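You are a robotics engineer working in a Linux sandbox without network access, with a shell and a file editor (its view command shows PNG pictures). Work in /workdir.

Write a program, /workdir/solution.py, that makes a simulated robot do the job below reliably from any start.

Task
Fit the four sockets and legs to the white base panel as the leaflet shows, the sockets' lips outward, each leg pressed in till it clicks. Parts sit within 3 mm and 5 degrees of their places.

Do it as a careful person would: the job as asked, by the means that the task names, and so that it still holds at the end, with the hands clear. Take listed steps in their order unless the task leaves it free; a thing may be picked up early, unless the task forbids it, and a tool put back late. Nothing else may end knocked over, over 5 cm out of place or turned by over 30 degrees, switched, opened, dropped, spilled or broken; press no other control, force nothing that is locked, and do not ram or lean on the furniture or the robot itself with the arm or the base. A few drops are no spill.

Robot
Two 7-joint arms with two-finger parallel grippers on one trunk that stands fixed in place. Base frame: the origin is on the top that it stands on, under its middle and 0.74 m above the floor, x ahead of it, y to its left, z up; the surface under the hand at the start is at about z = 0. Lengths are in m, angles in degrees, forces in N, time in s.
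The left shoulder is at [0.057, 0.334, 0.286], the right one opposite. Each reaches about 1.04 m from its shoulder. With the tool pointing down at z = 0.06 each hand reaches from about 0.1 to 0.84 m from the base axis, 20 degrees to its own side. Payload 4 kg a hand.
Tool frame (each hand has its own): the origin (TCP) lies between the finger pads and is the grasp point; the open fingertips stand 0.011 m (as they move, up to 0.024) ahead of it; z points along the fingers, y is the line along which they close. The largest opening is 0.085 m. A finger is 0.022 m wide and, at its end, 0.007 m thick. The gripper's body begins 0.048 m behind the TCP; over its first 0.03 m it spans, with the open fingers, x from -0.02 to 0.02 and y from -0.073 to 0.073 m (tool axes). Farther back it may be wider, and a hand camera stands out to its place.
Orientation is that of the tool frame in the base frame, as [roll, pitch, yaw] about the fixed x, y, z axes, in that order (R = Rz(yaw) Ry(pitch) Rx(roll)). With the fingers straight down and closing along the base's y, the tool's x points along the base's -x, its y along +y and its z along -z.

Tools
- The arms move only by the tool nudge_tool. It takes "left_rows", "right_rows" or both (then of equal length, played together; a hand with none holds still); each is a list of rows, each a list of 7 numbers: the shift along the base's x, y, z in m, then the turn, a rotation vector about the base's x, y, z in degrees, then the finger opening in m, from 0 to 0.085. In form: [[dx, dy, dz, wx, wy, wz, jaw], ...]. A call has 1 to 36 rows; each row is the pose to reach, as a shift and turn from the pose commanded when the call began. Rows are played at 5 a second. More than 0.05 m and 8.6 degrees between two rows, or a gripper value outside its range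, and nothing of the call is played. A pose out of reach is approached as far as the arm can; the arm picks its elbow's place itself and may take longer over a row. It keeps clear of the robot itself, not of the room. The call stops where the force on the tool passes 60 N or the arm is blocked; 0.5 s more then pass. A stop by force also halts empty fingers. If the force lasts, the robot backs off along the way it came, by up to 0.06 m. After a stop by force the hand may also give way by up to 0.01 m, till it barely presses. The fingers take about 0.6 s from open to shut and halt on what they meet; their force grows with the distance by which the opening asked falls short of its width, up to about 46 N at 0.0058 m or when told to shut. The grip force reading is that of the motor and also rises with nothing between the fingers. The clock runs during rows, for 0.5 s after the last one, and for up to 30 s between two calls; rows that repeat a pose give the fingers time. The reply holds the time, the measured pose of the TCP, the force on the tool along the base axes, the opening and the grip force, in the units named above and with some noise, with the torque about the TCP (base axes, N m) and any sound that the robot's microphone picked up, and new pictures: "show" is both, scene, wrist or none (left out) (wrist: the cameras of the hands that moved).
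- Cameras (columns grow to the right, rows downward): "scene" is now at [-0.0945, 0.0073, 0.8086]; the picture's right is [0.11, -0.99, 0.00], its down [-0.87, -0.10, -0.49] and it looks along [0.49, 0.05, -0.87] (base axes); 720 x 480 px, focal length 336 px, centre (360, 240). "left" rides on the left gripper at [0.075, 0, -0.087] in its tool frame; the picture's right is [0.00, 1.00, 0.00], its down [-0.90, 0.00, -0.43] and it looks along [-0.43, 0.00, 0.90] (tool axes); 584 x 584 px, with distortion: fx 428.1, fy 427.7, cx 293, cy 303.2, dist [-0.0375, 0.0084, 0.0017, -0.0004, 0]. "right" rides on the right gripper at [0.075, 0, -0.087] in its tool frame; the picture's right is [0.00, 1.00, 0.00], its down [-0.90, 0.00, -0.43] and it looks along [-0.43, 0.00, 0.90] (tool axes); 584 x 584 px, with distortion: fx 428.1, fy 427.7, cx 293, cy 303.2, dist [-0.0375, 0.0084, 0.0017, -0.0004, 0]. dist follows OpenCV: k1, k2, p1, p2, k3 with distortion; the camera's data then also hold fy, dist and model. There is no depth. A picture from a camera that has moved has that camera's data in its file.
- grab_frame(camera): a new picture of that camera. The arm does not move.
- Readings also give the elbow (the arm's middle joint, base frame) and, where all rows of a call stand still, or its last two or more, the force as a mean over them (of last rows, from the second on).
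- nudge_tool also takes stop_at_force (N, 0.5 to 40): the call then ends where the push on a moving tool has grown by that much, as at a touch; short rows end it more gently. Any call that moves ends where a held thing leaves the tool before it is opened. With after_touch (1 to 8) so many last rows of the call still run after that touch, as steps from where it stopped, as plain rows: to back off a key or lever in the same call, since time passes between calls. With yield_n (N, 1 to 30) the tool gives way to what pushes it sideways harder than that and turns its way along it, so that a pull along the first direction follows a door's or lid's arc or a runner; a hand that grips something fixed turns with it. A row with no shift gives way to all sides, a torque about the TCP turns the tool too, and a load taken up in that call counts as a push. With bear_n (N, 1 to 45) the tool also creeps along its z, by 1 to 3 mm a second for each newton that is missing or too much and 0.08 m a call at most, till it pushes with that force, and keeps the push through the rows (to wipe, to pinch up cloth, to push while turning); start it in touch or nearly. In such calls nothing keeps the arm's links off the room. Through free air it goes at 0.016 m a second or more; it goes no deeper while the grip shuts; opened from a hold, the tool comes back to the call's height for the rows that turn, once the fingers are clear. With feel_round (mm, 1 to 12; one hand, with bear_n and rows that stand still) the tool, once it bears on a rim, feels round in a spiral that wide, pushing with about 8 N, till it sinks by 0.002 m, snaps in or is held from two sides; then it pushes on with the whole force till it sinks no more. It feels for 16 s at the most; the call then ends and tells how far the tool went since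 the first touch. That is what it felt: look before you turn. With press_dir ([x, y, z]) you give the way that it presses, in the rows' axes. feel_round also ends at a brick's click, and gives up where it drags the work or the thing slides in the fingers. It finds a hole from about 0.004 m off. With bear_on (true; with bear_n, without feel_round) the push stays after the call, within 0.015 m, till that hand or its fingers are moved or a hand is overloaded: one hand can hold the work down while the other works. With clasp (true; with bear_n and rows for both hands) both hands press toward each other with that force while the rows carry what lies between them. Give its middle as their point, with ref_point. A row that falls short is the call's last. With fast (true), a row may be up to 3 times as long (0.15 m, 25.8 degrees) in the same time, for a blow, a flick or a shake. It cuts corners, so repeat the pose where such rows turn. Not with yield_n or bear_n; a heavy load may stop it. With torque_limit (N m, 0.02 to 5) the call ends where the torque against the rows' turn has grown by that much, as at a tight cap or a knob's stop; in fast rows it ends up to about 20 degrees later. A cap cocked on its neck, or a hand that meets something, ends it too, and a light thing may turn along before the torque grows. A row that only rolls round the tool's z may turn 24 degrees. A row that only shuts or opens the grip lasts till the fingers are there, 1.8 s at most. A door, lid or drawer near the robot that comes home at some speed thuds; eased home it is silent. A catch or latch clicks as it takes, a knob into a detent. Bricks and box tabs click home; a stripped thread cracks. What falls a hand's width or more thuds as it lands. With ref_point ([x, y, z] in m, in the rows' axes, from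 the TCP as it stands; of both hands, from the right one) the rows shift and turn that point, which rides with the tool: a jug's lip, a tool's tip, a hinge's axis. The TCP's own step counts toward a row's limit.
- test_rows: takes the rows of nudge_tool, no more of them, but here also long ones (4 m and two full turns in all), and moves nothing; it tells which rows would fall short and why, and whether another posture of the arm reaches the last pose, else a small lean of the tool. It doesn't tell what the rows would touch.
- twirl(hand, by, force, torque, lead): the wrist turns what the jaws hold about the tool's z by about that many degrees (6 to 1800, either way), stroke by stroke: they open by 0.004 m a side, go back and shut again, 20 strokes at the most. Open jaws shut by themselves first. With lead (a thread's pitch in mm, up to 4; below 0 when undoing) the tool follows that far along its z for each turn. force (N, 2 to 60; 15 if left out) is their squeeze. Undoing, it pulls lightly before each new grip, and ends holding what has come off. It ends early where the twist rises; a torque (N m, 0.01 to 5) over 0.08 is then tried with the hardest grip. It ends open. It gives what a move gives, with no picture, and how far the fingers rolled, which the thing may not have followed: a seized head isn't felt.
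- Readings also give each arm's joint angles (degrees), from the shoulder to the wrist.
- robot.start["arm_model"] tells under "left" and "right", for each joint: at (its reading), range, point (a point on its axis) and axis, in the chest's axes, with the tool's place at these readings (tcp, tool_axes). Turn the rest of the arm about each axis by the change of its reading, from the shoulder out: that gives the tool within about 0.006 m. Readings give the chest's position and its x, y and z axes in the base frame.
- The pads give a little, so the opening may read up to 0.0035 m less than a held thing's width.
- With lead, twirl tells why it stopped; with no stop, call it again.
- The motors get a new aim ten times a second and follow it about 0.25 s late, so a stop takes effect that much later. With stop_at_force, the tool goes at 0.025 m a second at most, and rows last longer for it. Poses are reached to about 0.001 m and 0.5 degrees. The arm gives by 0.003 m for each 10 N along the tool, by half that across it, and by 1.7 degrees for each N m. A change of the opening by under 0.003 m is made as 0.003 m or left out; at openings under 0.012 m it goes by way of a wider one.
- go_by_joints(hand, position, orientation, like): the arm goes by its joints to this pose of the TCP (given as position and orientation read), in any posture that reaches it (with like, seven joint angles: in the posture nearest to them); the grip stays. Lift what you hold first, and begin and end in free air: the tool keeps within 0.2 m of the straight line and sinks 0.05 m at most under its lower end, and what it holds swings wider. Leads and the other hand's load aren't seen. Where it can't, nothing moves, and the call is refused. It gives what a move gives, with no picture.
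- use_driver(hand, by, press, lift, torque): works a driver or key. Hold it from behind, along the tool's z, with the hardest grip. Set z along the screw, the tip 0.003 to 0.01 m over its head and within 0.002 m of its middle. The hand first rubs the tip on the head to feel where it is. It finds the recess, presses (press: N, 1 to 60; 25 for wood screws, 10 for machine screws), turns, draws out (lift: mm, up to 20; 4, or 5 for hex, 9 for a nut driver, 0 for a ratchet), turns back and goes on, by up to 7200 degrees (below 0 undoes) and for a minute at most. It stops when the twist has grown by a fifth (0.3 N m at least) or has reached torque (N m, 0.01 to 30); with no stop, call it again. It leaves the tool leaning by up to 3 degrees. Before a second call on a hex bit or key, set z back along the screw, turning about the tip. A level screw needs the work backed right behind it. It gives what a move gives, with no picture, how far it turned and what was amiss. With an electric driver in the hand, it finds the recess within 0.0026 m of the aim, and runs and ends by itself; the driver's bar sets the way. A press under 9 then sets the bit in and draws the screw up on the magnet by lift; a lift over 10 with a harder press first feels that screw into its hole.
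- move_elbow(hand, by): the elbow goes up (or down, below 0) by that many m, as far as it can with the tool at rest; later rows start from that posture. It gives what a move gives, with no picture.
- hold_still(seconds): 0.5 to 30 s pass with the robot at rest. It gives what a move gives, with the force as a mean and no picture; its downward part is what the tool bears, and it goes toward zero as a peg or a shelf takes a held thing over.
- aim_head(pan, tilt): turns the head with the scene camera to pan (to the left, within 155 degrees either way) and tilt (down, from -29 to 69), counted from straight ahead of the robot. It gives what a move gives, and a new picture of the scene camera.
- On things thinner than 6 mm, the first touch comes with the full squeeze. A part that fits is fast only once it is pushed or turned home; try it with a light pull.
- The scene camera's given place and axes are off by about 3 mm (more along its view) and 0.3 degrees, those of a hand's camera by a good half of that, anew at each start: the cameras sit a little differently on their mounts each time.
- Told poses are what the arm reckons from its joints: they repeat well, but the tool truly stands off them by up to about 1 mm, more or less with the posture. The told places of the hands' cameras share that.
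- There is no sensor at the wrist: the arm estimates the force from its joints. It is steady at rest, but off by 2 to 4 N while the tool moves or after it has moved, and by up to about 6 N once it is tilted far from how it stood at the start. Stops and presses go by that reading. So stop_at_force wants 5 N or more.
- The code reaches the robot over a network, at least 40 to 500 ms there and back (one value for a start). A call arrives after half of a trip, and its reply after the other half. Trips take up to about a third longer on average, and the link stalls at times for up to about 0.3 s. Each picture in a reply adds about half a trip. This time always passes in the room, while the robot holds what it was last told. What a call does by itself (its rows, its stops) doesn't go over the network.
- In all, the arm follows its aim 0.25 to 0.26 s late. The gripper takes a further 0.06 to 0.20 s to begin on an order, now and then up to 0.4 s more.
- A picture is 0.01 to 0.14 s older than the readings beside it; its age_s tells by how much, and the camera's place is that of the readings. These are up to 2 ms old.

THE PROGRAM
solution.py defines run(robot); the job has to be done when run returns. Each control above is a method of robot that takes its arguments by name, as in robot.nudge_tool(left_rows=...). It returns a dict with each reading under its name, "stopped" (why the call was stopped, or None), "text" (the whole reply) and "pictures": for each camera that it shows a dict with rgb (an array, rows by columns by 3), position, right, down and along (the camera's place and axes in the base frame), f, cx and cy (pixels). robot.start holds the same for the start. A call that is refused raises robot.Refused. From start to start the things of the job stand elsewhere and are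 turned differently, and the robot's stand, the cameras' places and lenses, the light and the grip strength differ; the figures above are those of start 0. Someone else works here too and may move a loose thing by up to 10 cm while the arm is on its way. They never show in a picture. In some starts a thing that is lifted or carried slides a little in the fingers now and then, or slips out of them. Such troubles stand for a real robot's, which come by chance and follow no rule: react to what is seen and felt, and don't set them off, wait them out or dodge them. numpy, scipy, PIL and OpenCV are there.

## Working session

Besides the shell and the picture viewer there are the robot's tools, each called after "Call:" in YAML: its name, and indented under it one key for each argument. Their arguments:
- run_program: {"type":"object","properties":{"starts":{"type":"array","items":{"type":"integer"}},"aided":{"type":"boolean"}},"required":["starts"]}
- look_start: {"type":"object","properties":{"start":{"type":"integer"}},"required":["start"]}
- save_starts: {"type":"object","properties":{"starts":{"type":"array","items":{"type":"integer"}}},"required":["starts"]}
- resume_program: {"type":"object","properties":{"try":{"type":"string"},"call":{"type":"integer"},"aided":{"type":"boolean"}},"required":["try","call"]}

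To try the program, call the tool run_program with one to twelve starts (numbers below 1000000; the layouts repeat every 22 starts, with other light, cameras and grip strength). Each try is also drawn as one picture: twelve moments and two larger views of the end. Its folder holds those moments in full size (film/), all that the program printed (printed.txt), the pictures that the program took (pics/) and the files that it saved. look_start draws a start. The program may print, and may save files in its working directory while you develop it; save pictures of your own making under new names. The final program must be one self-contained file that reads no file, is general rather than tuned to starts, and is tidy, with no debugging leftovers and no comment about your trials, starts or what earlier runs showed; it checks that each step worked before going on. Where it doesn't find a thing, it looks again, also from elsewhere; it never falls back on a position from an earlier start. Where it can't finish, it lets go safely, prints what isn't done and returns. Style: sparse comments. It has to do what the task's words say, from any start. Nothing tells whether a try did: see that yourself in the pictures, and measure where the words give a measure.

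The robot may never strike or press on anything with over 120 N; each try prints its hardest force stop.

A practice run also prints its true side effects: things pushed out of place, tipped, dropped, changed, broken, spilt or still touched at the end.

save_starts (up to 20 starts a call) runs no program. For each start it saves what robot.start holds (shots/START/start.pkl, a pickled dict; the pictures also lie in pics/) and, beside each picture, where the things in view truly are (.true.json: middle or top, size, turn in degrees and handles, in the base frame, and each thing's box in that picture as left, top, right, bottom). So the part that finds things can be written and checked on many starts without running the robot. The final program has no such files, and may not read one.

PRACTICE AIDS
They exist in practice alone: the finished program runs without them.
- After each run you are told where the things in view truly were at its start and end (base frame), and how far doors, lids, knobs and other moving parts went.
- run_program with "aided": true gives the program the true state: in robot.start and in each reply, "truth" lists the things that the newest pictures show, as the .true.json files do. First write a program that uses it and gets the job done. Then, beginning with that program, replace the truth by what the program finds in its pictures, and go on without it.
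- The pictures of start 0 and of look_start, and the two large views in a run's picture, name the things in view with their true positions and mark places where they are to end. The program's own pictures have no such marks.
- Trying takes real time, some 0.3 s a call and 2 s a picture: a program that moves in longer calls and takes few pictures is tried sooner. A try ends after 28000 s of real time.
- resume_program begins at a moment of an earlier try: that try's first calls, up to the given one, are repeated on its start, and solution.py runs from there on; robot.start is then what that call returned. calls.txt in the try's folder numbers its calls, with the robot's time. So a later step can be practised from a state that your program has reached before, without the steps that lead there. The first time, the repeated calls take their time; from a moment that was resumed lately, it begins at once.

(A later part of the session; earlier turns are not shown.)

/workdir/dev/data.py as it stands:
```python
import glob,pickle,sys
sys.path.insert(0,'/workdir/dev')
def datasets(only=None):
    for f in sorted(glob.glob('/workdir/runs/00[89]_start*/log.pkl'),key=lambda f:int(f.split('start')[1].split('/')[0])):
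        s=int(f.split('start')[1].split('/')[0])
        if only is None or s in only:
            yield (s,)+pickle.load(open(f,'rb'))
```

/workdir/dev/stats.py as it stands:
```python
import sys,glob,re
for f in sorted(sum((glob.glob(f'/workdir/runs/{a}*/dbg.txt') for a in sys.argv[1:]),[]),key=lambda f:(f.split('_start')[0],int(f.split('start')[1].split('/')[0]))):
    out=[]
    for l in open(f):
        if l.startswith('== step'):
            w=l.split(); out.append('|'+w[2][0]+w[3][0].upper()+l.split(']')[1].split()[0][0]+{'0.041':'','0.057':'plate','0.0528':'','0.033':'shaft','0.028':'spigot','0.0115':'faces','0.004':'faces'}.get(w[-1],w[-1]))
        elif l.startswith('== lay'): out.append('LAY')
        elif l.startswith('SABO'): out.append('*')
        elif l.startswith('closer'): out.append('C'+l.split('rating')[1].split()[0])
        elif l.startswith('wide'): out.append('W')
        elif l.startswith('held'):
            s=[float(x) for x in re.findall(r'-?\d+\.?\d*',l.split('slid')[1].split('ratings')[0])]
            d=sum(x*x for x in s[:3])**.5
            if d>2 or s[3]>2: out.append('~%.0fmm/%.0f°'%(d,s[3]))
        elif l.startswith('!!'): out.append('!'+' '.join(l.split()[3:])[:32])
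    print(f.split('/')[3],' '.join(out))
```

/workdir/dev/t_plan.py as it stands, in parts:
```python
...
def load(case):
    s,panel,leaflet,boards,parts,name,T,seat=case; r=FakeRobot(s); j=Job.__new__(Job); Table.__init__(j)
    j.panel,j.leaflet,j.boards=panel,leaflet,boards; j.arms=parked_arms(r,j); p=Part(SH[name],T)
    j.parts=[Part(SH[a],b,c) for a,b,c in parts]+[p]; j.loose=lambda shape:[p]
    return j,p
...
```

```bash
cd /workdir && cat src/h_job.py
```

```text
# ---------------------------------------------------------------- the job

SEAT_NAMES = ("near left", "far left", "near right", "far right")
HOLE_AREA = box(-0.03, 0.04, 0.014, 0, 0.001)
PATIENCE = 14  # steps without progress


class Job(Table):
    def __init__(self, robot):
        super().__init__()
        self.robot, self.patterns = robot, all_patterns()
        self.arms = [Arm(robot, "left", 1), Arm(robot, "right", -1)]
        self.clicked, self.pressed = set(), [0] * 4
        self.surveys, self.searches, self.stale, self.finished = 0, 0, True, False
        self.read_scene(robot.start)
        self.centre, self.busy = self.panel[0, 3], self.arms[0]

    # ------------------------------------------------------------ moving

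    def go(self, arm, goal, **options):
        poses, _ = arm.route(arm.joints, arm.aim, goal, self.terrain(), hand_points(arm.gap, arm.held))
        if poses is None:
            raise Trouble("the %s arm has no way there" % arm.name)
        arm.play(poses + [goal], **options)

    def park(self, arm):
        """Takes the arm to its side of the table, in the posture that it had there at first."""
        spot = pose(downward(0), (self.centre - 0.04, 0.47 * arm.side, 0.32))
        try:
            if apart(arm.aim, spot)[0] > 0.01:
                self.go(arm, spot)
        except Trouble:
            if arm.rest is None:
                raise
            lowest = apply(arm.aim, hand_points(arm.gap, arm.held))[:, 2].min()
            arm.move(shifted(arm.aim, Z * max(0.2 - lowest, 0.01)))
        if arm.rest is None:
            arm.rest = arm.joints
        elif np.degrees(np.abs(arm.joints - arm.rest).max()) > 10:
            arm.take_posture(arm.rest, spot)

    # ------------------------------------------------------------ looking

    def read_scene(self, reply):
        scene = View(reply["pictures"]["scene"])
        scene.sort_colours(np.mean([table_blueness([scene], side) for side in (1, -1)]))
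        self.move_panel(find_panel([scene]))
        self.leaflet = find_leaflet(scene, self.panel)

    def look(self, arm, sights, needed=0):
        """Views from those of the sights, each (target, twist, slant, distance), that the arm can reach."""
        views, terrain, body = [], self.terrain(), hand_points(arm.gap, arm.held)
        for target, twist, slant, distance in sights:
            goal = viewpoint(np.array(target), twist * arm.side, slant, distance)
            poses, _ = arm.route(arm.joints, arm.aim, goal, terrain, body)
            if poses and terrain.clearance(apply(goal, body)) > 0.02:
                arm.play(poses + [goal], look=True)
                views.append(arm.view(self.panel).behind([(LEAFLET, self.leaflet)] + arm.load()))
        if len(views) < needed:
            raise Trouble("the %s arm can't get a view" % arm.name)
        return views

    def overview(self, arm, thorough=False):
        """Sights of the arm's side; they differ a little from one survey to the next."""
        sights = [(0.01, 0.2, -90, 15, 0.5), (0.01, 0.3, 0, 0, 0.5), (0.01, 0.38, 90, 15, 0.5)]
        if thorough:
            sights += [(0.12, 0.45, 60, -10, 0.42), (-0.2, 0.42, 20, 25, 0.45),
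                       (-0.15, 0.15, -30, 20, 0.4), (0.1, 0.08, -70, 0, 0.4)]
        change = (0, 15, -15, 8, -8)[self.surveys % 5]
        return [((self.centre + x, y * arm.side, 0), twist + change, slant, distance)
                for x, y, twist, slant, distance in sights]

    def set_up(self, arm):
        """Views the arm's side and learns how its camera sits and how it renders the table."""
        end = apply(self.panel, (0, 0.15 * arm.side, 0))
        views = self.look(arm, [(end, -90, 15, 0.27)] + self.overview(arm) + [(end, 90, 15, 0.27)], 3)
        brown = table_blueness(views, arm.side)
        for view in views:
            view.sort_colours(brown)
        mount, panel = calibrate(views, best_panel(views, [self.panel]))
        dbg('mount', mm(mount), 'panel', mm(panel), 'support', np.array([support(PANEL, panel, [v]) for v in views]))  #DBG
        if min(support(PANEL, panel, [view]) for view in views) < CONVINCING[PANEL]:
            raise Trouble("the views of the panel don't agree")
        arm.mount, arm.brown = mount, brown
        self.move_panel(panel)
        return views[1:-1]

    def survey(self, arm, thorough):
        """Finds the panel and the parts on the arm's side. Returns the doubtful finds: (rating, arm, point)."""
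        last = self.panel
        self.read_scene(self.robot.grab_frame(camera="scene"))
        if arm.brown is None:
            views = self.set_up(arm)
        else:
            views = self.look(arm, self.overview(arm, thorough), 1)
            self.move_panel(best_panel(views, [last, self.panel]))
            dbg('panel', mm(self.panel), 'support %.2f' % support(PANEL, self.panel, views))  #DBG
        for view in views:
            view.sort_colours(arm.brown, self.panel)
        for seat in range(4):
            if SEATS[seat][1, 3] * arm.side > 0:
                self.inspect_seat(seat, views)
        bounds = 0.08 if thorough else self.centre - 0.24, self.centre + 0.24, *sorted((-0.02 * arm.side, 0.6 * arm.side))
        doubts = []
        for rating, shape, T in find_parts(self.patterns, views, bounds, self.things()):
            if rating > SURE[shape]:
                self.parts.append(Part(shape, T))
                dbg('found', NAMES[shape], mm(T))  #DBG
            else:
                doubts.append((rating / SURE[shape], arm, apply(T, shape.middle)))
        self.park(arm)
        return doubts

    def look_closer(self, arm, point):
        views = self.look(arm, [(point, twist, 12, 0.3) for twist in (-50, 10, 70)])
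        rating, shape, T = identify(self.patterns, views, point)
        dbg('closer', point, len(views), 'rating %.2f' % rating, NAMES[shape], mm(T))  #DBG
        if rating > CONVINCING[shape] and self.lacks(shape) and stands_alone(shape, T, self.things()):
            self.parts.append(Part(shape, T))
        self.park(arm)

    def lacks(self, *shapes):
        parts = self.parts + [arm.held for arm in self.arms if arm.held]
        return any(sum(part.shape is shape for part in parts) < 4 for shape in shapes)

    def take_stock(self):
        """Finds everything anew. While a part is missing it looks closer, and then from more sides."""
        for thorough in (False, True):
            self.parts, doubts = [p for p in self.parts if p.seat is not None], []
            for self.busy in self.arms[::-1]:
                doubts += self.survey(self.busy, thorough)
            self.surveys += 1
            while doubts and self.lacks(SOCKET, LEG):
                _, self.busy, point = max(doubts, key=lambda doubt: doubt[0])
                self.look_closer(self.busy, point)
                doubts = [doubt for doubt in doubts if np.linalg.norm(doubt[2] - point) > 0.035]
            if not self.lacks(SOCKET, LEG):
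                break
        found = boards_under([p.T for p in self.loose(LEG)])
        self.boards = found + [T for T in self.boards if all(T[1, 3] * U[1, 3] < 0 for U in found)]
        self.stale = False

    def inspect_seat(self, seat, views):
        """Sees whether the seat has its socket and its leg."""
        for shape in (LEG, SOCKET):
            known, home = self.seated(shape, seat), self.home(shape, seat)
            if known:
                self.parts.remove(known)
            free = [view.behind([(p.shape, p.T) for p in self.parts if p.shape is LEG and p.seat is not None]) for view in views]
            T = fit(shape, home, free, (3, 2, 1.5, 1), (0.003,) * 3 + (0.05,) * 3)
            distance, turned = unlike(shape, T, home)
            rating = support(shape, T, free)
            dbg('seat', seat, NAMES[shape], 'known' if known else '', 'off %.1f mm %.1f deg rating %.2f' % (distance * 1000, turned, rating))  #DBG
            if rating > CONVINCING[shape] * (0.6 if known else 1) and distance < 0.004 and turned < 5:
                self.parts.append(Part(shape, home, seat))
            elif shape is LEG:
                self.clicked.discard(seat)
                self.pressed[seat] = 0

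    def track_panel(self, arm, view, seat):
        """Fits the panel with its sockets to the view and checks the seat. Returns the panel's pose as seen."""
        view, bodies = view.behind([(LEAFLET, self.leaflet)] + arm.load()), []
        for i in range(4):
            if self.seated(SOCKET, i):
                bodies.append((SOCKET, SEATS[i], view.behind([t for t in self.things() if t[0] is LEG])))
        bare = view.behind(self.things())
        T = fit_together(bodies + [(PANEL, np.eye(4), bare)], self.panel, (6, 4, 2.5, 1.5, 1, 0.7),
                         (0.02, 0.02, 0.0007, 0.002, 0.002, 0.2))
        if self.seated(SOCKET, seat):
            rating = support(SOCKET, T @ SEATS[seat], [bodies[0][2]])
        else:
            rating = support(PANEL, T, [bare.masked(bare.cover([apply(T @ SEATS[seat], HOLE_AREA)]))])
        dbg('panel moved', mm(inverse(self.panel) @ T), 'support %.2f seat %.2f' % (support(PANEL, T, [bare]), rating))  #DBG
        if rating < 0.15:
            raise Trouble("the %s seat isn't as expected" % SEAT_NAMES[seat])
        self.move_panel(T)
        return T

    def check_lying(self, arm, part):
        """The part's pose in the picture at hand."""
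        view = arm.view(self.panel)
        T = fit(part.shape, part.T, [view], (5, 3, 2, 1.5, 1), (0.003,) * 3 + (0.05,) * 3)
        rating = support(part.shape, T, [view])
        dbg('lying', part.name, 'moved', (difference(T, part.T) * np.r_[[1e3] * 3, [57.3] * 3]).round(1), 'rating %.2f' % rating)  #DBG
        if rating < 0.6 * CONVINCING[part.shape]:
            raise Trouble("the %s isn't where it was" % part.name)
        return T

    def check_held(self, arm):
        """Finds how the part sits in the fingers now; it may have slid or swung."""
        part, view = arm.held, arm.view(self.panel)
        plain = copy.copy(view)
        plain.grey = np.maximum(view.grey, 0.4)

        def tried(starts, reaches):
            fits = [fit(part.shape, T, [plain], reaches) for T in starts]
            between = [T for T in fits if abs((inverse(arm.pose) @ T)[1, 3] - part.grip[1, 3]) < 0.004]
            return sorted(((support(part.shape, T, [plain]), T) for T in between), key=lambda t: -t[0])

        def moved(x, z, pivot):
            return arm.pose @ pose(turn(Y, pivot), (x * MM, 0, z * MM)) @ part.grip

        fine = (3, 2, 1.2, 0.8, 0.6, 0.5)
        fits = tried([shifted(moved(0, 0, pivot), -Z * slide) for pivot in (0, -6, 6) for slide in (0, 0.004)], fine)
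        if not fits or fits[0][0] < 0.3:
            starts = [moved(x, z, pivot) for x in range(-18, 7, 6) for z in range(-3, 22, 6) for pivot in range(-60, 61, 12)]
            fits = tried([T for _, T in fits[:1] + tried(starts, (4, 3, 1.5))[:10]], fine)
            dbg('wide search')  #DBG
        if not fits or fits[0][0] < 0.2:
            part.misses += 1
            raise Miss("can't make out the %s in the fingers" % part.name)
        T = fits[0][1]
        grip = same_spin(inverse(arm.pose) @ T, part.grip) if part.shape is LEG else inverse(arm.pose) @ T
        dbg('held', part.name, 'slid', ((grip - part.grip)[:3, 3] * 1e3).round(1), 'turned %.1f' % unlike(part.shape, grip, part.grip)[1], 'ratings', np.array([t[0] for t in fits[:6]]).round(2))  #DBG
        part.grip = grip
        if part.shape is LEG and angle(T[:3, 2], T[:3, 3] - view.T[:3, 3]) < 14:
            part.misses += 2
        return view

    # ------------------------------------------------------------ handling

    def pick(self, arm, part, grip, width):
        self.mishaps.append(part.T @ inverse(grip))
        for distance, jaw in ((HOVER, OPEN), (0.04, width + SPARE)):
            self.go(arm, backed(part.T @ inverse(grip), distance), jaw=jaw, look=True)
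            T = self.check_lying(arm, part)
            part.T = same_spin(T, part.T) if part.shape is LEG else T
        if arm.creep(part.T @ inverse(grip), 0.005, 10):
            raise Trouble("the fingers met something on their way to the %s" % part.name)
        arm.grip(width - 0.009)
        if abs(arm.gap - width) > 0.0025:
            raise Trouble("the fingers didn't get the %s" % part.name)
        self.mishaps.pop()
        self.parts.remove(part)
        arm.held, part.grip, part.width = part, grip, width
        arm.move(shifted(arm.aim, Z * 0.06), look=True)
        self.check_held(arm)

    def let_go(self, arm, **options):
        width, arm.held = arm.held.width, None
        arm.grip(width + SPARE)
        arm.move(backed(arm.aim, 0.07), jaw=OPEN, **options)

    def lay_down(self, arm):
        """Lays the held part on the panel, to be taken up anew."""
        part = arm.held
        _, tool = self.plan_delivery(arm, arm.joints, arm.aim, part, None, self.terrain())
        if tool is None:
            raise Trouble("no room to lay the %s down" % part.name)
        dbg('== lay down', part.name, mm(tool @ part.grip))  #DBG
        self.go(arm, shifted(tool, Z * 0.06))
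        arm.creep(tool, 0.003, 8)
        self.let_go(arm)
        self.stale = True

    def deliver(self, arm):
        """Puts the held part into a seat or, where it is held too badly for that, lays it down."""
        part = arm.held
        for seat in self.open_seats(part) if part.misses < 2 and part.width in (TUBE, FOOT, SHAFT) else ():
            _, tool = self.plan_delivery(arm, arm.joints, arm.aim, part, seat, self.terrain())
            if tool is not None:
                return self.insert(arm, seat, tool)
        self.lay_down(arm)

    def insert(self, arm, seat, tool):
        """Puts the held part into the seat, by about this tool pose, and lets go."""
        part, depth = arm.held, DEPTH[arm.held.shape]
        place = inverse(self.panel) @ tool @ part.grip
        part.misses += 1
        self.go(arm, self.sight(part, seat, tool, self.terrain()), look=True)
        place = self.track_panel(arm, self.check_held(arm), seat) @ place

        def above(height):
            if part.misses > 2:
                raise Miss("the %s has swung round in the fingers" % part.name)
            return shifted(place, Z * height) @ inverse(part.grip)

        self.go(arm, above(depth + 0.012), look=True)
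        self.check_held(arm)
        arm.move(above(depth + 0.005))
        clicks = arm.clicks
        arm.creep(above(-0.004), 0.0015, 10, look=True)
        self.check_held(arm)
        height = (arm.pose @ part.grip)[2, 3] - place[2, 3]
        dbg('%s %d height %.1f' % (part.name, seat, height * 1000))  #DBG
        if height > depth / 3:
            raise Miss("the %s didn't go in" % part.name)
        part.T, part.seat = self.home(part.shape, seat), seat
        self.parts.append(part)
        if arm.clicks > clicks and part.shape is LEG:
            self.clicked.add(seat)
        self.let_go(arm, look=True)
        distance, turned = unlike(part.shape, self.check_lying(arm, part), part.T)
        if distance > 0.005 or turned > 5:
            raise Trouble("the %s doesn't sit right" % part.name)
        if part.shape is LEG and seat not in self.clicked:
            self.press(arm, seat)

    def press(self, arm, seat):
        """Presses a leg home with shut fingers, harder and harder till it clicks."""
        sole, terrain, body, options = self.home(LEG, seat)[:3, 3], self.terrain(), hand_points(OPEN), []
        for twist in range(0, 360, 30):
            T = pose(downward(twist), sole + Z * (tip(0) + 0.025))
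            poses, postures = arm.route(arm.joints, arm.aim, T, terrain, body)
            if poses and terrain.clearance(apply(shifted(T, -Z * 0.025), HAND)) > 0.01:
                options.append((arm.chain.strain(postures[-1:]) + len(poses) / 30, T))
        if not options:
            raise Trouble("can't get above the %s leg" % SEAT_NAMES[seat])
        self.go(arm, cheapest(options, 1)[0][1], jaw=0)
        arm.play([arm.aim] * 2)
        idle, clicks = arm.force[2], arm.clicks
        touched = arm.creep(shifted(arm.aim, -Z * 0.033), 0.002, 8)
        dbg('touch at %.1f' % ((arm.pose[2, 3] - tip(0) - sole[2]) * 1000))  #DBG
        if not touched or abs(arm.pose[2, 3] - tip(0) - sole[2]) > 0.008:
            raise Trouble("the %s leg isn't as expected" % SEAT_NAMES[seat])
        self.pressed[seat] += 1
        for _ in range(10):
            missing = 52 - max(arm.force[2] - idle, arm.force[2])
            if arm.clicks > clicks or missing < 2:
                break
            step = -Z * min(missing, 12) * 0.28 * MM
            arm.play([shifted(arm.aim, step * k) for k in (0.5, 1, 1)], pressing=True)
        dbg('press %d' % seat, 'force %.0f' % (arm.force[2] - idle), 'click' if arm.clicks > clicks else 'NO CLICK', 'at %.1f' % ((arm.pose[2, 3] - tip(0) - sole[2]) * 1000))  #DBG
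        if arm.clicks > clicks:
            self.clicked.add(seat)
        arm.move(shifted(arm.pose, Z * 0.04))
        arm.play([arm.aim], OPEN)

    def withdraw(self, arm):
        """Gets the hand out of whatever it was doing."""
        if arm.held is None and arm.aim[2, 3] < 0.2:
            arm.grip(max(arm.jaw, arm.gap + 0.012))
            arm.move(backed(arm.aim, 0.05))
        arm.move(shifted(arm.aim, Z * (0.04 if arm.aim[2, 3] < 0.25 else 0)), jaw=None if arm.held else OPEN)

    # ------------------------------------------------------------ the order of work

    def arms_for(self, point):
        return sorted(self.arms, key=lambda arm: -arm.side * point[1])

    def loose(self, shape):
        return [p for p in self.parts if p.shape is shape and p.seat is None]

    def best_of(self, choices):
        """Of the choices, each (cost, arm, part, seat), the best that can be done: (arm, part, seat, grip, gap)."""
        best = np.inf, None
        for cost, arm, part, seat in cheapest(choices, None):
            if cost + 2 > best[0]:
                break
            effort, grip, width = self.plan_grasp(arm, part, seat)
            dbg('plan', arm.name, part.name, part.middle(), seat, 'cost %.2f + %.2f' % (cost, effort), self.notes if grip is not None else '')  #DBG
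            if cost + effort < best[0]:
                best = cost + effort, (arm, part, seat, grip, width)
        return best[1]

    def choose(self, shape):
        """A part to seat or, where that is too hard, one to lay down better or out of the way."""
        choices, hindrances = [], self.loose(shape)
        for seat in range(4):
            target = self.home(shape, seat)[:3, 3]
            if not self.seated(shape, seat):
                hindrances += self.in_the_way(seat)
            for part in self.loose(shape):
                if seat in self.open_seats(part):
                    for rank, arm in enumerate(self.arms_for(part.middle() + 0.5 * target)):
                        choices.append((np.linalg.norm(target - part.middle()) * 5 + 2 * rank, arm, part, seat))
        for part in dict.fromkeys(hindrances):
            central = np.linalg.norm(part.middle() - self.panel[:3, 3]) < 0.09
            choices += [(5 + 10 * central + 2 * rank, arm, part, None) for rank, arm in enumerate(self.arms_for(part.middle()))]
        return self.best_of(choices)

    def step(self):
        """Does the next step. Tells whether there was one."""
        for self.busy in self.arms:
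            if self.busy.held:
                self.deliver(self.busy)
                return True
        for seat in range(4):
            if self.seated(LEG, seat) and seat not in self.clicked and self.pressed[seat] < 2:
                self.busy = self.arms_for(self.home(LEG, seat)[:3, 3])[0]
                self.press(self.busy, seat)
                return True
        for shape in (SOCKET, LEG):
            if all(self.seated(shape, seat) for seat in range(4)):
                continue
            choice = self.choose(shape)
            if choice:
                self.busy, part, seat, grip, width = choice
                dbg('== step', self.busy.name, part.name, part.middle(), seat, mm(grip), width)  #DBG
                self.pick(self.busy, part, grip, width)
                (self.lay_down if seat is None else self.deliver)(self.busy)
                return True
            if self.searches < 3:
                self.searches += 1
                raise Trouble("found no %s that can be taken" % NAMES[shape])
        return False

    def advance(self):
        """Looks round if that is due and does a step. The work ends when a fresh look finds no step to do."""
        looking = self.stale
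        for self.busy in self.arms:
            if looking or not self.busy.held:
                self.park(self.busy)
        if looking:
            self.take_stock()
        if not self.step():
            self.finished, self.stale = looking, True

    def missing(self):
        return (["the %s %s" % (SEAT_NAMES[i], NAMES[shape]) for shape in (SOCKET, LEG) for i in range(4) if not self.seated(shape, i)]
                + ["the click of the %s leg" % SEAT_NAMES[i] for i in range(4) if self.seated(LEG, i) and i not in self.clicked])

    def set_free(self, arm):
        """Leaves the hand empty and out of the way."""
        if arm.held and self.attempt(self.lay_down, arm):
            self.attempt(self.withdraw, arm)
        if arm.held:
            arm.creep(shifted(arm.aim, -Z * arm.aim[2, 3]), 0.003, 8)
            self.let_go(arm)
        self.park(arm)

    def attempt(self, step, *arguments):
        """Runs the step. Returns its trouble, if it had any."""
        try:
            step(*arguments)
        except (Trouble, self.robot.Refused) as trouble:
            print("Trouble: %s" % trouble)
            dbg('!! t%.0f' % self.busy.reply['clock'], trouble)  #DBG
            return trouble

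    def work(self):
        fewest, patience = np.inf, 0
        while not self.finished:
            if len(self.missing()) < fewest:
                fewest, patience = len(self.missing()), PATIENCE
            if patience == 0:
                break
            patience -= 1
            trouble = self.attempt(self.advance)
            if trouble:
                self.stale |= not isinstance(trouble, Miss)
                self.attempt(self.withdraw, self.busy)
        for arm in self.arms:
            self.attempt(self.set_free, arm)
        print("Not done: " + ", ".join(self.missing()) if self.missing() else "Done: four sockets and four legs are in.")


def run(robot):
    try:  #DBG
        job = Job(robot)  #DBG
        sabotage(robot, job)  #DBG
        job.work()  #DBG
    finally:  #DBG
        dump()  #DBG
    return  #DBG
    Job(robot).work()
```

```bash
cd /workdir && python3 dev/stats.py 023; cat dev/around.sh; echo; grep -n '!!' runs/023_start544/dbg.txt runs/023_start513/dbg.txt; cat runs/023_start544/printed.txt runs/023_start513/printed.txt
```

```text
023_start508 |lS0 |rS2 |lS1 |rS3 |lL1 ~2mm/1° |rL3 |lL0 ~2mm/1° |rL2
023_start513 |lS1 |rS2 |rS3 |rS0 !right arm has no way there |lSN LAY |lS0 |lL1 |rL3 |lL0 |rL2
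023_start524 |lS0 |lS1 |rS2 |rS3 |lL1 ~4mm/1° |rL3 |lL0 !leg left the fingers |rL2 |lLNshaft ~1mm/3° LAY |lL0shaft
023_start526 |lS0 |rS2 |lS1 |rS3 |lL1 |rL3 |lL0 |rL2
023_start527 |lS1 |rS3 |rS2 |lS0 ~1mm/2° |lL1 ~6mm/1° |rL3 W ~6mm/3° |lL0 |rL2 !leg left the fingers |rL2
023_start539 |lS1 |rS2 !socket left the fingers |rS2 |lS0 |rS3 |lL1 !leg left the fingers |lL1 |rL3 |lL0 |rL2 !leg left the fingers |rL2
023_start544 |lS0 |rS2 |lS1 !socket isn't where it was |lS1 |rS3 |rL3 |lL1 |rL2 |lL0 !left arm stopped: stopped in row
023_start554 |rS2 ~2mm/2° |lS0 |lS1 |rS3 |lL1 !leg left the fingers |lL1 |rL3 |rL2 ~1mm/4° |lL0
#!/bin/sh
# around.sh RUN NTH BEFORE AFTER [width]: log lines around the nth trouble
f=/workdir/runs/$1/dbg.txt
n=$(grep -v '^  view' $f | grep -n '^!!' | sed -n "$2p" | cut -d: -f1)
grep -v '^  view' $f | sed -n "$((n-$3)),$((n+$4))p" | sed -e 's/the force on the tool changed by as much as was asked[^[]*/TOUCH/' -e 's/  */ /g' -e 's/\[ /[/g' -e "s/{'stop_at_force': /sf/" | cut -c1-${5:-330}

runs/023_start544/dbg.txt:124:!! t156 the socket isn't where it was
runs/023_start544/dbg.txt:390:!! t483 the left arm stopped: stopped in row 3 (left hand): the arm was blocked; the commanded pose is now the measured one
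runs/023_start513/dbg.txt:159:!! t190 the right arm has no way there
Trouble: the socket isn't where it was
Trouble: the left arm stopped: stopped in row 3 (left hand): the arm was blocked; the commanded pose is now the measured one
Done: four sockets and four legs are in.
Trouble: the right arm has no way there
Done: four sockets and four legs are in.
```

```bash
cd /workdir && dev/around.sh 023_start544 2 26 8 400; echo ------; dev/around.sh 023_start513 1 22 10 400
```

```text
press 2 force 29 click at -0.9
 r t445.6 n4 [0.487 -0.168 0.194] off [-0.7 -0.6 -0.2 0.2 0.2 0. ] F [-1.6 -0.2 -0.3] gap 0.0 q [11, 27, -15, 94, 8, 60, 32]
 r t447.2 n1 [0.487 -0.168 0.194] off [0. 0. -0.2 -0.1 0.1 -0. ] F [-1.6 -0.2 -0.3] gap 0.0852 q [11, 27, -15, 94, 8, 60, 32]
 r t450.2 n11 [0.541 -0.47 0.319] off [0.5 -0.1 -0.8 -0.1 0. -0.2] F [-1.2 1.1 -0.9] gap 0.0852 q [-14, 26, 4, 70, -2, 84, 17]
 r t451.7 joints [0.54 -0.47 0.319] None q [-20. 27. -7. 70. 3. 84. 14.] wanted [-20. 27. -7. 69. 3. 84. 14.]
plan left leg [0.67 0.364 0.041] 0 cost 1.53 + 2.62 ('tilt 1', 0.0528, array([-7., 59., -13., 47., 11., 77., -1.]), (array([-61., 107., -72., 110., 2., 27., 113.]), -79))
== step left leg [0.67 0.364 0.041] 0 [5. 0. 0.3] mm [-127.3 -0. 127.3] deg 0.0528
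 l t454.9 n10 [0.714 0.363 0.121] off [-0.1 -0.3 -0.1 -0.2 0.3 -0.2] F [-1.3 0.2 -0.7] gap 0.0852 q [-7, 59, -12, 46, 10, 77, 0]
lying leg moved [-0.1 0.5 -0.6 0.4 0.3 -0. ] rating 0.32
 l t456.7 n4 [0.713 0.364 0.08 ] off [-0.8 0.1 -0.2 0.3 0. -0.2] F [-0.8 0.3 1.6] gap 0.0684 q [-7, 61, -11, 49, 11, 72, -1]
lying leg moved [-0.5 0.1 0.1 -0.2 0. 0. ] rating 0.29
 l t459.3 n8 [0.713 0.365 0.04 ] off [-0.3 0.9 0. -0.1 0.1 0.2] F [-0.6 0.1 1.6] gap 0.0684 sf10} q [-7, 64, -11, 51, 11, 68, -1]
 l t461.4 n4 [0.713 0.365 0.04 ] off [-0.1 0.4 0. 0. 0.1 0.1] F [-0.7 0.2 1.7] gap 0.0524 q [-7, 64, -11, 51, 11, 68, -1]
 l t463.0 n4 [0.713 0.363 0.101] off [-0. -1.4 0.5 -0. -0. -0. ] F [-0.3 -0.8 -0.5] gap 0.0524 q [-7, 60, -11, 48, 10, 74, -1]
held leg slid [0.6 -0.1 -0.3] turned 0.2 ratings [0.37 0.36 0.36 0.19 0.17 0.14]
 l t468.9 n23 [0.462 0.289 0.162] off [-0.2 -0.7 0. 0.2 0. 0.1] F [-1.1 0.9 1. ] gap 0.0524 q [-70, 61, -68, 112, 2, 41, 93]
held leg slid [0. 0.1 -0.1] turned 0.1 ratings [0.4 0.4 0.4 0.39 0.32 0.29]
panel moved [-0.6 1.3 0.6] mm [-0.1 0.1 -0. ] deg support 0.69 seat 0.56
 l t472.3 n11 [0.492 0.133 0.161] off [-0.1 -0.4 -0.4 -0.2 0.1 -0.1] F [0.1 2. -0.3] gap 0.0524 q [-60, 103, -76, 113, 1, 25, 109]
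held leg slid [-0.3 -0.1 0.1] turned 0.0 ratings [0.46 0.45 0.44 0.43 0.32 0.24]
 l t474.1 n3 [0.492 0.134 0.154] off [0.4 0.6 0.2 -0.1 0.1 -0.1] F [0.3 1.7 -0.2] gap 0.0524 q [-60, 104, -75, 112, 1, 25, 109]
 l t479.8 n22 [0.491 0.134 0.127] off [-0.4 0.4 4.5 0.5 -0.4 -0.5] F [0.9 2. 1.7] gap 0.0524 sf10} stopped in row 22 (left hand): TOUCH['the left upper arm leant on something, up to 60 N', 'hardest press of base, trunk or arm so far: 59 N'] q [-60, 106, -73, 110, 3, 27, 111]
held leg slid [0.3 0.1 -0.1] turned 0.2 ratings [0.47 0.46 0.45 0.35 0.33 0.24]
leg 0 height 0.8
 l t482.0 n4 [0.492 0.133 0.127] off [0.8 -0.7 0.2 0. 0.2 0.4] F [0.4 1.9 0.7] gap 0.068 ['the left upper arm leant on something, up to 25 N', 'hardest press of base, trunk or arm so far: 59 N'] q [-60, 106, -73, 111, 3, 26, 111]
 l t483.2 n5 [0.489 0.138 0.128] off [10.3 -64.2 0.1 -0. -0.3 -0.5] F [0.5 1.4 1. ] gap 0.0852 stopped in row 3 (left hand): the arm was blocked; the commanded pose is now the measured ['the left upper arm leant on something, up to 41 N', 'hardest press of base, trunk or arm so far: 59 N', 'stops so far: 1'] q [-61, 106, -73, 110, 3, 28, 111]
!! t483 the left arm stopped: stopped in row 3 (left hand): the arm was blocked; the commanded pose is now the measured one
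 l t485.0 n4 [0.489 0.138 0.128] off [0.1 -0. 0.2 -0.1 0.1 -0.1] F [0.5 1.3 0.9] gap 0.0852 ['the left upper arm leant on something, up to 8 N', 'hardest press of base, trunk or arm so far: 59 N', 'stops so far: 1'] q [-61, 106, -73, 110, 3, 28, 111]
 l t486.6 n4 [0.48 0.186 0.128] off [-0.6 -0.7 -0.2 -0. -0. 0.1] F [0.6 0.9 1.6] gap 0.0852 ['the left upper arm leant on something, up to 9 N', 'hardest press of base, trunk or arm so far: 59 N', 'stops so far: 1'] q [-67, 104, -72, 109, 4, 35, 110]
 l t488.2 n4 [0.48 0.186 0.168] off [-0.2 -0.9 0. 0. 0. -0. ] F [-1.2 2.3 0.6] gap 0.0852 ['hardest press of base, trunk or arm so far: 59 N', 'stops so far: 1'] q [-67, 101, -75, 111, 2, 34, 107]
 l t493.8 n24 [0.54 0.47 0.32] off [-0.2 0.2 0.1 -0. -0.2 -0.1] F [-1.1 -2.1 -1.5] gap 0.0852 ['hardest press of base, trunk or arm so far: 59 N', 'stops so far: 1'] q [-34, 30, -32, 69, 15, 85, 4]
 l t495.3 joints [0.54 0.47 0.32] None q [-30. 28. -23. 69. 11. 84. 8.] wanted [-28. 28. -21. 69. 10. 84. 8.]
 r t500.1 n16 [0.576 -0.147 0.396] off [-0.3 0.3 0.3 -0.1 0.1 -0. ] F [-1.2 -1.8 1.3] gap 0.0852 ['hardest press of base, trunk or arm so far: 59 N', 'stops so far: 1'] q [9, 38, -29, 40, 18, 106, 77]
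 r t504.3 n16 [0.543 -0.313 0.397] off [0.7 -0.1 0.6 0.1 0. 0. ] F [-1.1 0.1 1.1] gap 0.0852 ['hardest press of base, trunk or arm so far: 59 N', 'stops so far: 1'] q [-10, 13, -13, 77, -1, 76, 13]
 r t508.5 n16 [0.605 -0.433 0.396] off [0.2 -0.6 0.3 -0.1 0.2 -0.1] F [-1.4 0.7 0.4] gap 0.0852 ['hardest press of base, trunk or arm so far: 59 N', 'stops so far: 1'] q [-8, 37, 8, 38, -5, 106, -62]
------
 r t160.8 n4 [0.378 -0.405 0.119] off [0.3 0.1 0.2 -0. 0. 0. ] F [0.2 -1.3 -2.1] gap 0.0412 q [-1, 20, 15, 124, -8, 37, -123]
held socket slid [-0. 0.2 0.2] turned 0.3 ratings [0.53 0.53 0.53 0.53 0.34 0.34]
 r t165.2 n16 [0.551 -0.069 0.11 ] off [0.3 0.5 -0.3 0.1 -0.1 0.2] F [-0.6 -0.9 -0.9] gap 0.0412 q [27, 44, -2, 79, 2, 58, -120]
held socket slid [-0.1 -0.1 -0.1] turned 0.2 ratings [0.56 0.55 0.55 0.55 0.34 0.33]
panel moved [-0.1 0.6 -1. ] mm [-0.1 0. -0.1] deg support 0.57 seat 0.44
 r t167.2 n5 [0.55 -0.151 0.074] off [0.1 -0.4 0. -0.2 -0.1 0.2] F [0.3 -1.5 -0.1] gap 0.0412 q [19, 43, -2, 88, 2, 49, -112]
held socket slid [-0.2 0.1 0.1] turned 0.1 ratings [0.54 0.54 0.54 0.54 0.34 0.34]
 r t168.7 n3 [0.55 -0.151 0.067] off [0.1 -0. -0. -0.2 -0. 0.2] F [1.1 -1.3 1.5] gap 0.0412 q [19, 44, -2, 88, 2, 48, -112]
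 r t172.6 n14 [0.55 -0.151 0.052] off [0.4 -0.1 4.6 0.1 -0.2 0.2] F [-0.4 -1.4 -0.3] gap 0.0412 sf10} stopped in row 14 (right hand): TOUCH[19, 45, -2, 89, 2, 46, -112]
held socket slid [-0.2 0.1 -0. ] turned 0.3 ratings [0.53 0.53 0.53 0.52 0.33 0.33]
socket 3 height 0.6
 r t174.7 n4 [0.55 -0.151 0.052] off [0. 0.3 0.1 -0.5 0.1 -0. ] F [-0.2 -0.7 -1.5] gap 0.0561 q [20, 45, -1, 89, 2, 46, -112]
 r t176.4 n5 [0.55 -0.149 0.122] off [-0.5 0.6 -0. -0. -0.1 0. ] F [-0.5 -2.5 0.4] gap 0.0853 q [20, 39, -1, 86, 2, 56, -112]
lying socket moved [0.4 0.4 -0.7 0.1 -0.1 -0. ] rating 0.59
 r t180.0 n14 [0.426 -0.47 0.32 ] off [-0.4 0.1 -0.4 -0.1 0.1 0.1] F [1.4 -0.5 -0.4] gap 0.0853 q [-53, 16, -43, 90, 11, 79, 10]
 r t182.5 joints [0.426 -0.47 0.32 ] None q [-28. 12. -8. 91. 2. 77. 19.] wanted [-26. 12. -7. 91. 1. 77. 20.]
plan left socket [0.329 0.288 0.028] 0 cost 0.74 + 6.40 ('tilt 2', 0.041, array([-20., 14., -40., 134., 19., 36., 151.]), (array([1., 66., -35., 76., 12., 86., 146.]), 180))
plan right socket [0.329 0.288 0.028] 0 cost 2.74 + 2.47 ('tilt 32', 0.041, array([64., 42., -24., 98., 71., 38., 1.]), (array([13., 70., -59., 78., 31., 52., 71.]), 135))
== step right socket [0.329 0.288 0.028] 0 [-13.1 -0. 35. ] mm [151.2 62.6 40.5] deg 0.041
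 r t188.3 n22 [0.281 0.234 0.124] off [0.9 0.6 -0.1 -0.4 -0.1 -0.3] F [0.6 -0.6 -2.6] gap 0.0853 q [64, 40, -22, 99, 68, 37, 2]
 r t189.8 n4 [0.277 0.246 0.118] off [-0.4 0.4 0.5 -0.2 0.1 -0.2] F [-0.4 -1.5 -1.9] gap 0.0853 q [65, 42, -22, 97, 69, 37, 3]
lying socket moved [-0.8 -1.4 -0.9 0.2 0.7 -0.5] rating 0.58
!! t190 the right arm has no way there
 r t191.4 n4 [0.277 0.246 0.118] off [0.1 0.4 0.4 -0.1 0.1 -0.1] F [-0.4 -1.5 -1.8] gap 0.0853 q [65, 42, -22, 97, 69, 37, 3]
 r t192.9 n4 [0.257 0.228 0.161] off [-0. -0.3 0.2 -0.1 0.1 -0.1] F [0.9 -0.7 -2.8] gap 0.0853 q [65, 36, -25, 99, 64, 40, 6]
 r t194.3 n4 [0.256 0.229 0.2 ] off [-0.5 0.2 -0. 0.2 -0. 0. ] F [-0.1 -0.8 -3.4] gap 0.0853 q [63, 33, -28, 97, 59, 44, 13]
 r t199.6 n22 [0.423 -0.459 0.318] off [-0.2 -0.6 -0.3 -0.1 0.1 -0.2] F [-1.3 0.2 -0.2] gap 0.0853 q [-15, 11, 6, 92, -2, 77, 23]
 r t200.7 n2 [0.426 -0.47 0.32 ] off [0. 0.3 0.1 0.1 0.1 -0. ] F [-1. -0.9 -1.1] gap 0.0853 q [-15, 12, 7, 91, -2, 78, 23]
 r t202.0 joints [0.426 -0.47 0.32 ] None q [-26. 12. -6. 91. 1. 78. 20.] wanted [-26. 12. -7. 91. 1. 77. 20.]
 r t205.6 n12 [0.49 -0.147 0.396] off [-0.2 -0. 0.3 0.2 0. 0.1] F [-0.5 -0.9 0.1] gap 0.0853 q [7, 24, -28, 62, 11, 96, 44]
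 r t209.6 n16 [0.428 -0.288 0.397] off [0. -0.6 0.1 -0.1 0.2 -0.1] F [-0.4 0.8 -1.9] gap 0.0853 q [-1, -2, -12, 94, 7, 75, -28]
 r t213.6 n16 [0.462 -0.433 0.395] off [-0.6 -0.2 -0.5 -0.1 -0.2 -0.1] F [-0.7 0.9 -0.2] gap 0.0853 q [-11, 14, 5, 74, -1, 92, -90]
panel [465.7 -1.9 18. ] mm [0. 0. -0.4] deg support 0.33
```

```bash
cd /workdir && grep -l 'leant\|hardest press' runs/*/dbg.txt; echo; grep -ho "\['[^]]*'\]" runs/*/dbg.txt | sed 's/[0-9.]\+/N/g' | sort | uniq -c | sort -rn | head -40; ls runs/023_start544; cat dev/lib.py dev/ed.py
```

```text
runs/023_start544/dbg.txt

    154 ['heard: snap']
     54 ['left hand out of reach, approached as far as the arm can: row N (row N: the arm would meet the other arm; short by N m and N degrees)']
     29 ['hardest press of base, trunk or arm so far: N N', 'stops so far: N']
      6 ['heard: thud']
      3 ['the left upper arm leant on something, up to N N', 'hardest press of base, trunk or arm so far: N N', 'stops so far: N']
      2 ['the left upper arm leant on something, up to N N', 'hardest press of base, trunk or arm so far: N N']
      2 ['right hand out of reach, approached as far as the arm can: row N (row N: the arm would meet the other arm; short by N m and N degrees)']
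      1 ['heard: snap', 'hardest press of base, trunk or arm so far: N N', 'stops so far: N']
calls.txt
dbg.txt
film
film.png
keep.pkl
pics
printed.txt
solution.py
import sys,glob,pickle,time; sys.path.insert(0,'/workdir/dev')
for _f in sorted(glob.glob('/workdir/src/*.py')): exec(compile(open(_f).read(),_f,'exec'))
from util import *
from data import *
np.set_printoptions(precision=3,suppress=True,linewidth=200)
def toolpose(r,h): return pose(Rotation.from_euler('xyz', r[h + '_orientation'], degrees=True).as_matrix(), r[h + '_position'])
def mkview(r,h): return View(r['pictures'][h],[apply(toolpose(r,h),b) for b in fingers(r[h+'_finger_gap'])])
def overlay(v,items,s=1,c=None,h=None):
    im=gam(v.rgb.clip(0,255))
    o=np.zeros(2)
    if c is not None: im=crop(im,c,h,s); o=np.array(c)-h
    elif s!=1: im=cv2.resize(im,None,fx=s,fy=s); o=np.array([.5/s-.5]*2)
    im=np.ascontiguousarray(im)
    for shape,T in items:
        P,A,uv,n,ol,sc=v.edges(shape,T)
        for q,k in zip((uv-o)*s,ol): cv2.circle(im,tuple(int(x*8) for x in q),6,(255,0,0) if k else (255,255,0),-1,cv2.LINE_AA,3)
    return im
def kept(run): return pickle.load(open(f'/workdir/runs/{run}/keep.pkl','rb'))
def keptview(k):
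    h,_,r,mount,brown,panel,held=k[:7]
    if r['pictures'][h]['rgb'].ndim<3: r['pictures'][h]['rgb']=cv2.imdecode(r['pictures'][h]['rgb'],1)
    v=View(r['pictures'][h]); v.tool=pose(toolpose(r,h)[:3,:3],v.told[:3,3]-toolpose(r,h)[:3,:3]@CAMERA_AT)
    v.clear*=1-v.cover([apply(v.tool,b) for b in fingers(r[h+'_finger_gap'])],3)
    v.T=v.told@mount
    if brown is not None: v.sort_colours(brown,panel)
    v.panel=panel; v.held=held and ({'socket':SOCKET,'leg':LEG}[held[0]],v.tool@held[1])
    return v
def rv(p,w): return pose(from_rotvec(np.radians(w)),np.array(p)*MM)
def sub(f,a,b):
    s=open(f).read(); assert s.count(a)==1,(f,a,s.count(a)); open(f,'w').write(s.replace(a,b))
def between(f,a,b,new):
    s=open(f).read(); i=s.index(a); j=s.index(b,i) if b else len(s); open(f,'w').write(s[:i]+new+s[j:])
G,P,C,D,E,F,PL,J=['/workdir/src/'+n+'.py' for n in 'a_geom b_parts c_view d_find e_arm f_hand g_plan h_job'.split()]
```

```bash
cd /workdir && cat dev/fake.py; cat dev/t_plan.py; cat dev/stats.py; python3 - <<'E'
import pickle,numpy as np
s=pickle.load(open('shots/544/start.pkl','rb'))
print(s.keys())
for n in ('left','right'):
    print(n)
    for k,v in s['arm_model'][n].items(): print('  ',k,np.round(v,4).tolist())
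print(s['left_elbow'],s['chest position'])
E
```

```text
# kinematics-only helpers; exec after lib.py
class FakeRobot:
    def __init__(s,n): s.start=pickle.load(open(f'/workdir/shots/{n}/start.pkl','rb')); s.truth=json.load(open(f'/workdir/shots/{n}/pics/000_scene.true.json'))['things']
def truth_table(r):
    t=Table()
    for th in r.truth:
        c=np.array(th['centre'])
        if 'panel' in th['name']: t.panel=pose(turn(Z,(th['yaw']+180)%180-90),[c[0],c[1],.018])
        if 'leaflet' in th['name']: t.leaflet=pose(turn(Z,th['yaw']-90)@UPRIGHT,[c[0],c[1],0])
        if th['name']=='plinth leg':
            a=-turn(Z,th['yaw']-90)@X; R=swing(Z,a); t.parts.append(Part(LEG,pose(R,c-a*.0525)))
    t.boards=boards_under([p.T for p in t.parts])
    return t
def set_arm(arm,q): arm.joints=q; arm.pose=arm.aim=arm.chain.forward(q)[0]
def swivel(chain,q,amount):
    T=chain.forward(q)[0]
    for _ in range(int(abs(amount)/2)):
        _,P,A=chain.forward(q); J=np.r_[np.cross(A,T[:3,3]-P).T,A.T]; n=np.linalg.svd(J)[2][-1]
        e=np.cross(A[:3],P[3]-P[:3]).T@n[:3]; n=n*np.sign(e[1])
        q=chain.follow(q+n*np.radians(2)*np.sign(amount)*.42/np.linalg.norm(e)*.7,[T])[0]
    return q
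import re
def parse_pose(l):
    v=[float(x) for x in re.findall(r'-?\d+\.?\d*',l[l.index('['):])][:6]; return rv(v[:3],v[3:])
def logged_table(run,n):
    r=FakeRobot(n); t=truth_table(r)
    for l in open(f'/workdir/runs/{run}/dbg.txt'):
        if l.startswith('== step'): break
        if l.startswith('found socket'): t.parts.append(Part(SOCKET,parse_pose(l)))
    return r,t
def parked_arms(r,t):
    arms=[Arm(r,'left',1),Arm(r,'right',-1)]
    for arm in arms:
        set_arm(arm,arm.route(arm.joints,arm.aim,pose(downward(0),(t.panel[0,3]-.04,.47*arm.side,.32)),t.terrain(),hand_points(OPEN))[1][-1]); arm.rest=arm.joints
    return arms
exec(open('/workdir/dev/lib.py').read()); exec(open('/workdir/dev/fake.py').read())
SH={'socket':SOCKET,'leg':LEG}
def load(case):
    s,panel,leaflet,boards,parts,name,T,seat=case; r=FakeRobot(s); j=Job.__new__(Job); Table.__init__(j)
    j.panel,j.leaflet,j.boards=panel,leaflet,boards; j.arms=parked_arms(r,j); p=Part(SH[name],T)
    j.parts=[Part(SH[a],b,c) for a,b,c in parts]+[p]; j.loose=lambda shape:[p]
    return j,p
if __name__=='__main__':
  cases=pickle.load(open(f'/workdir/dev/cases{sys.argv[1]}.pkl','rb')); res={}
  for i,case in enumerate(cases):
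    if len(sys.argv)>2 and str(i) not in sys.argv[2:]: continue
    j,p=load(case); LOG.clear(); t0=time.time(); ch=j.choose(p.shape)
    kind='none' if not ch else ('lay' if ch[2] is None else 'direct'); res[p.name,kind]=res.get((p.name,kind),0)+1
    costs=[float(l.split('+')[1].split()[0]) for l in LOG if l.startswith('plan')]
    if kind=='none' or min(costs)>6 or len(sys.argv)>2: print(sys.argv[1],i,p.name,kind,p.middle(),'z-axis',p.T[:3,2].round(2),'x.z %.2f'%p.T[2,0],'cost %.1f'%min(costs+[99]),ch and ch[4],'%.0fs'%(time.time()-t0),flush=True)
  print(res)
import sys,glob,re
for f in sorted(sum((glob.glob(f'/workdir/runs/{a}*/dbg.txt') for a in sys.argv[1:]),[]),key=lambda f:(f.split('_start')[0],int(f.split('start')[1].split('/')[0]))):
    out=[]
    for l in open(f):
        if l.startswith('== step'):
            w=l.split(); out.append('|'+w[2][0]+w[3][0].upper()+l.split(']')[1].split()[0][0]+{'0.041':'','0.057':'plate','0.0528':'','0.033':'shaft','0.028':'spigot','0.0115':'faces','0.004':'faces'}.get(w[-1],w[-1]))
        elif l.startswith('== lay'): out.append('LAY')
        elif l.startswith('SABO'): out.append('*')
        elif l.startswith('closer'): out.append('C'+l.split('rating')[1].split()[0])
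        elif l.startswith('wide'): out.append('W')
        elif l.startswith('held'):
            s=[float(x) for x in re.findall(r'-?\d+\.?\d*',l.split('slid')[1].split('ratings')[0])]
            d=sum(x*x for x in s[:3])**.5
            if d>2 or s[3]>2: out.append('~%.0fmm/%.0f°'%(d,s[3]))
        elif l.startswith('!!'): out.append('!'+' '.join(l.split()[3:])[:32])
    print(f.split('/')[3],' '.join(out))
dict_keys(['stopped', 'text', 'clock', 'left_position', 'left_orientation', 'left_ft_force', 'left_torque', 'left_finger_gap', 'left_grip_force', 'left_joint angles', 'left_elbow', 'right_position', 'right_orientation', 'right_ft_force', 'right_torque', 'right_finger_gap', 'right_grip_force', 'right_joint angles', 'right_elbow', 'chest position', 'chest axes', 'head pan, tilt', 'pictures', 'arm_model'])
left
   at [-28.63, 32.98, -68.2, 84.59, 30.56, 82.87, 139.96]
   range [[-175.0, 175.0], [-126.0, 126.0], [-175.0, 175.0], [2.0, 145.0], [-175.0, 175.0], [-117.0, 117.0], [-175.0, 175.0]]
   point [[0.06, 0.33, -0.1283], [0.0574, 0.3347, 0.0], [0.1549, 0.3952, 0.1765], [0.2522, 0.4456, 0.3562], [0.4074, 0.3081, 0.3339], [0.4878, 0.2404, 0.321], [0.4878, 0.2399, 0.1535]]
   axis [[0.0, 0.0, -1.0], [-0.4791, 0.8778, 0.0], [0.4779, 0.2608, 0.8388], [0.5057, 0.6991, -0.5055], [0.7601, -0.6382, -0.1222], [0.6429, 0.7659, -0.0009], [0.0008, -0.0019, -1.0]]Traceback (most recent call last):
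  File "<stdin>", line 6, in <module>
    return _wrapfunc(a, 'round', decimals=decimals, out=out)
    return _wrapit(obj, method, *args, **kwds)
    result = getattr(arr, method)(*args, **kwds)
numpy._core._exceptions._UFuncOutputCastingError: Cannot cast ufunc 'multiply' output from dtype('float64') to dtype('bool') with casting rule 'same_kind'
```

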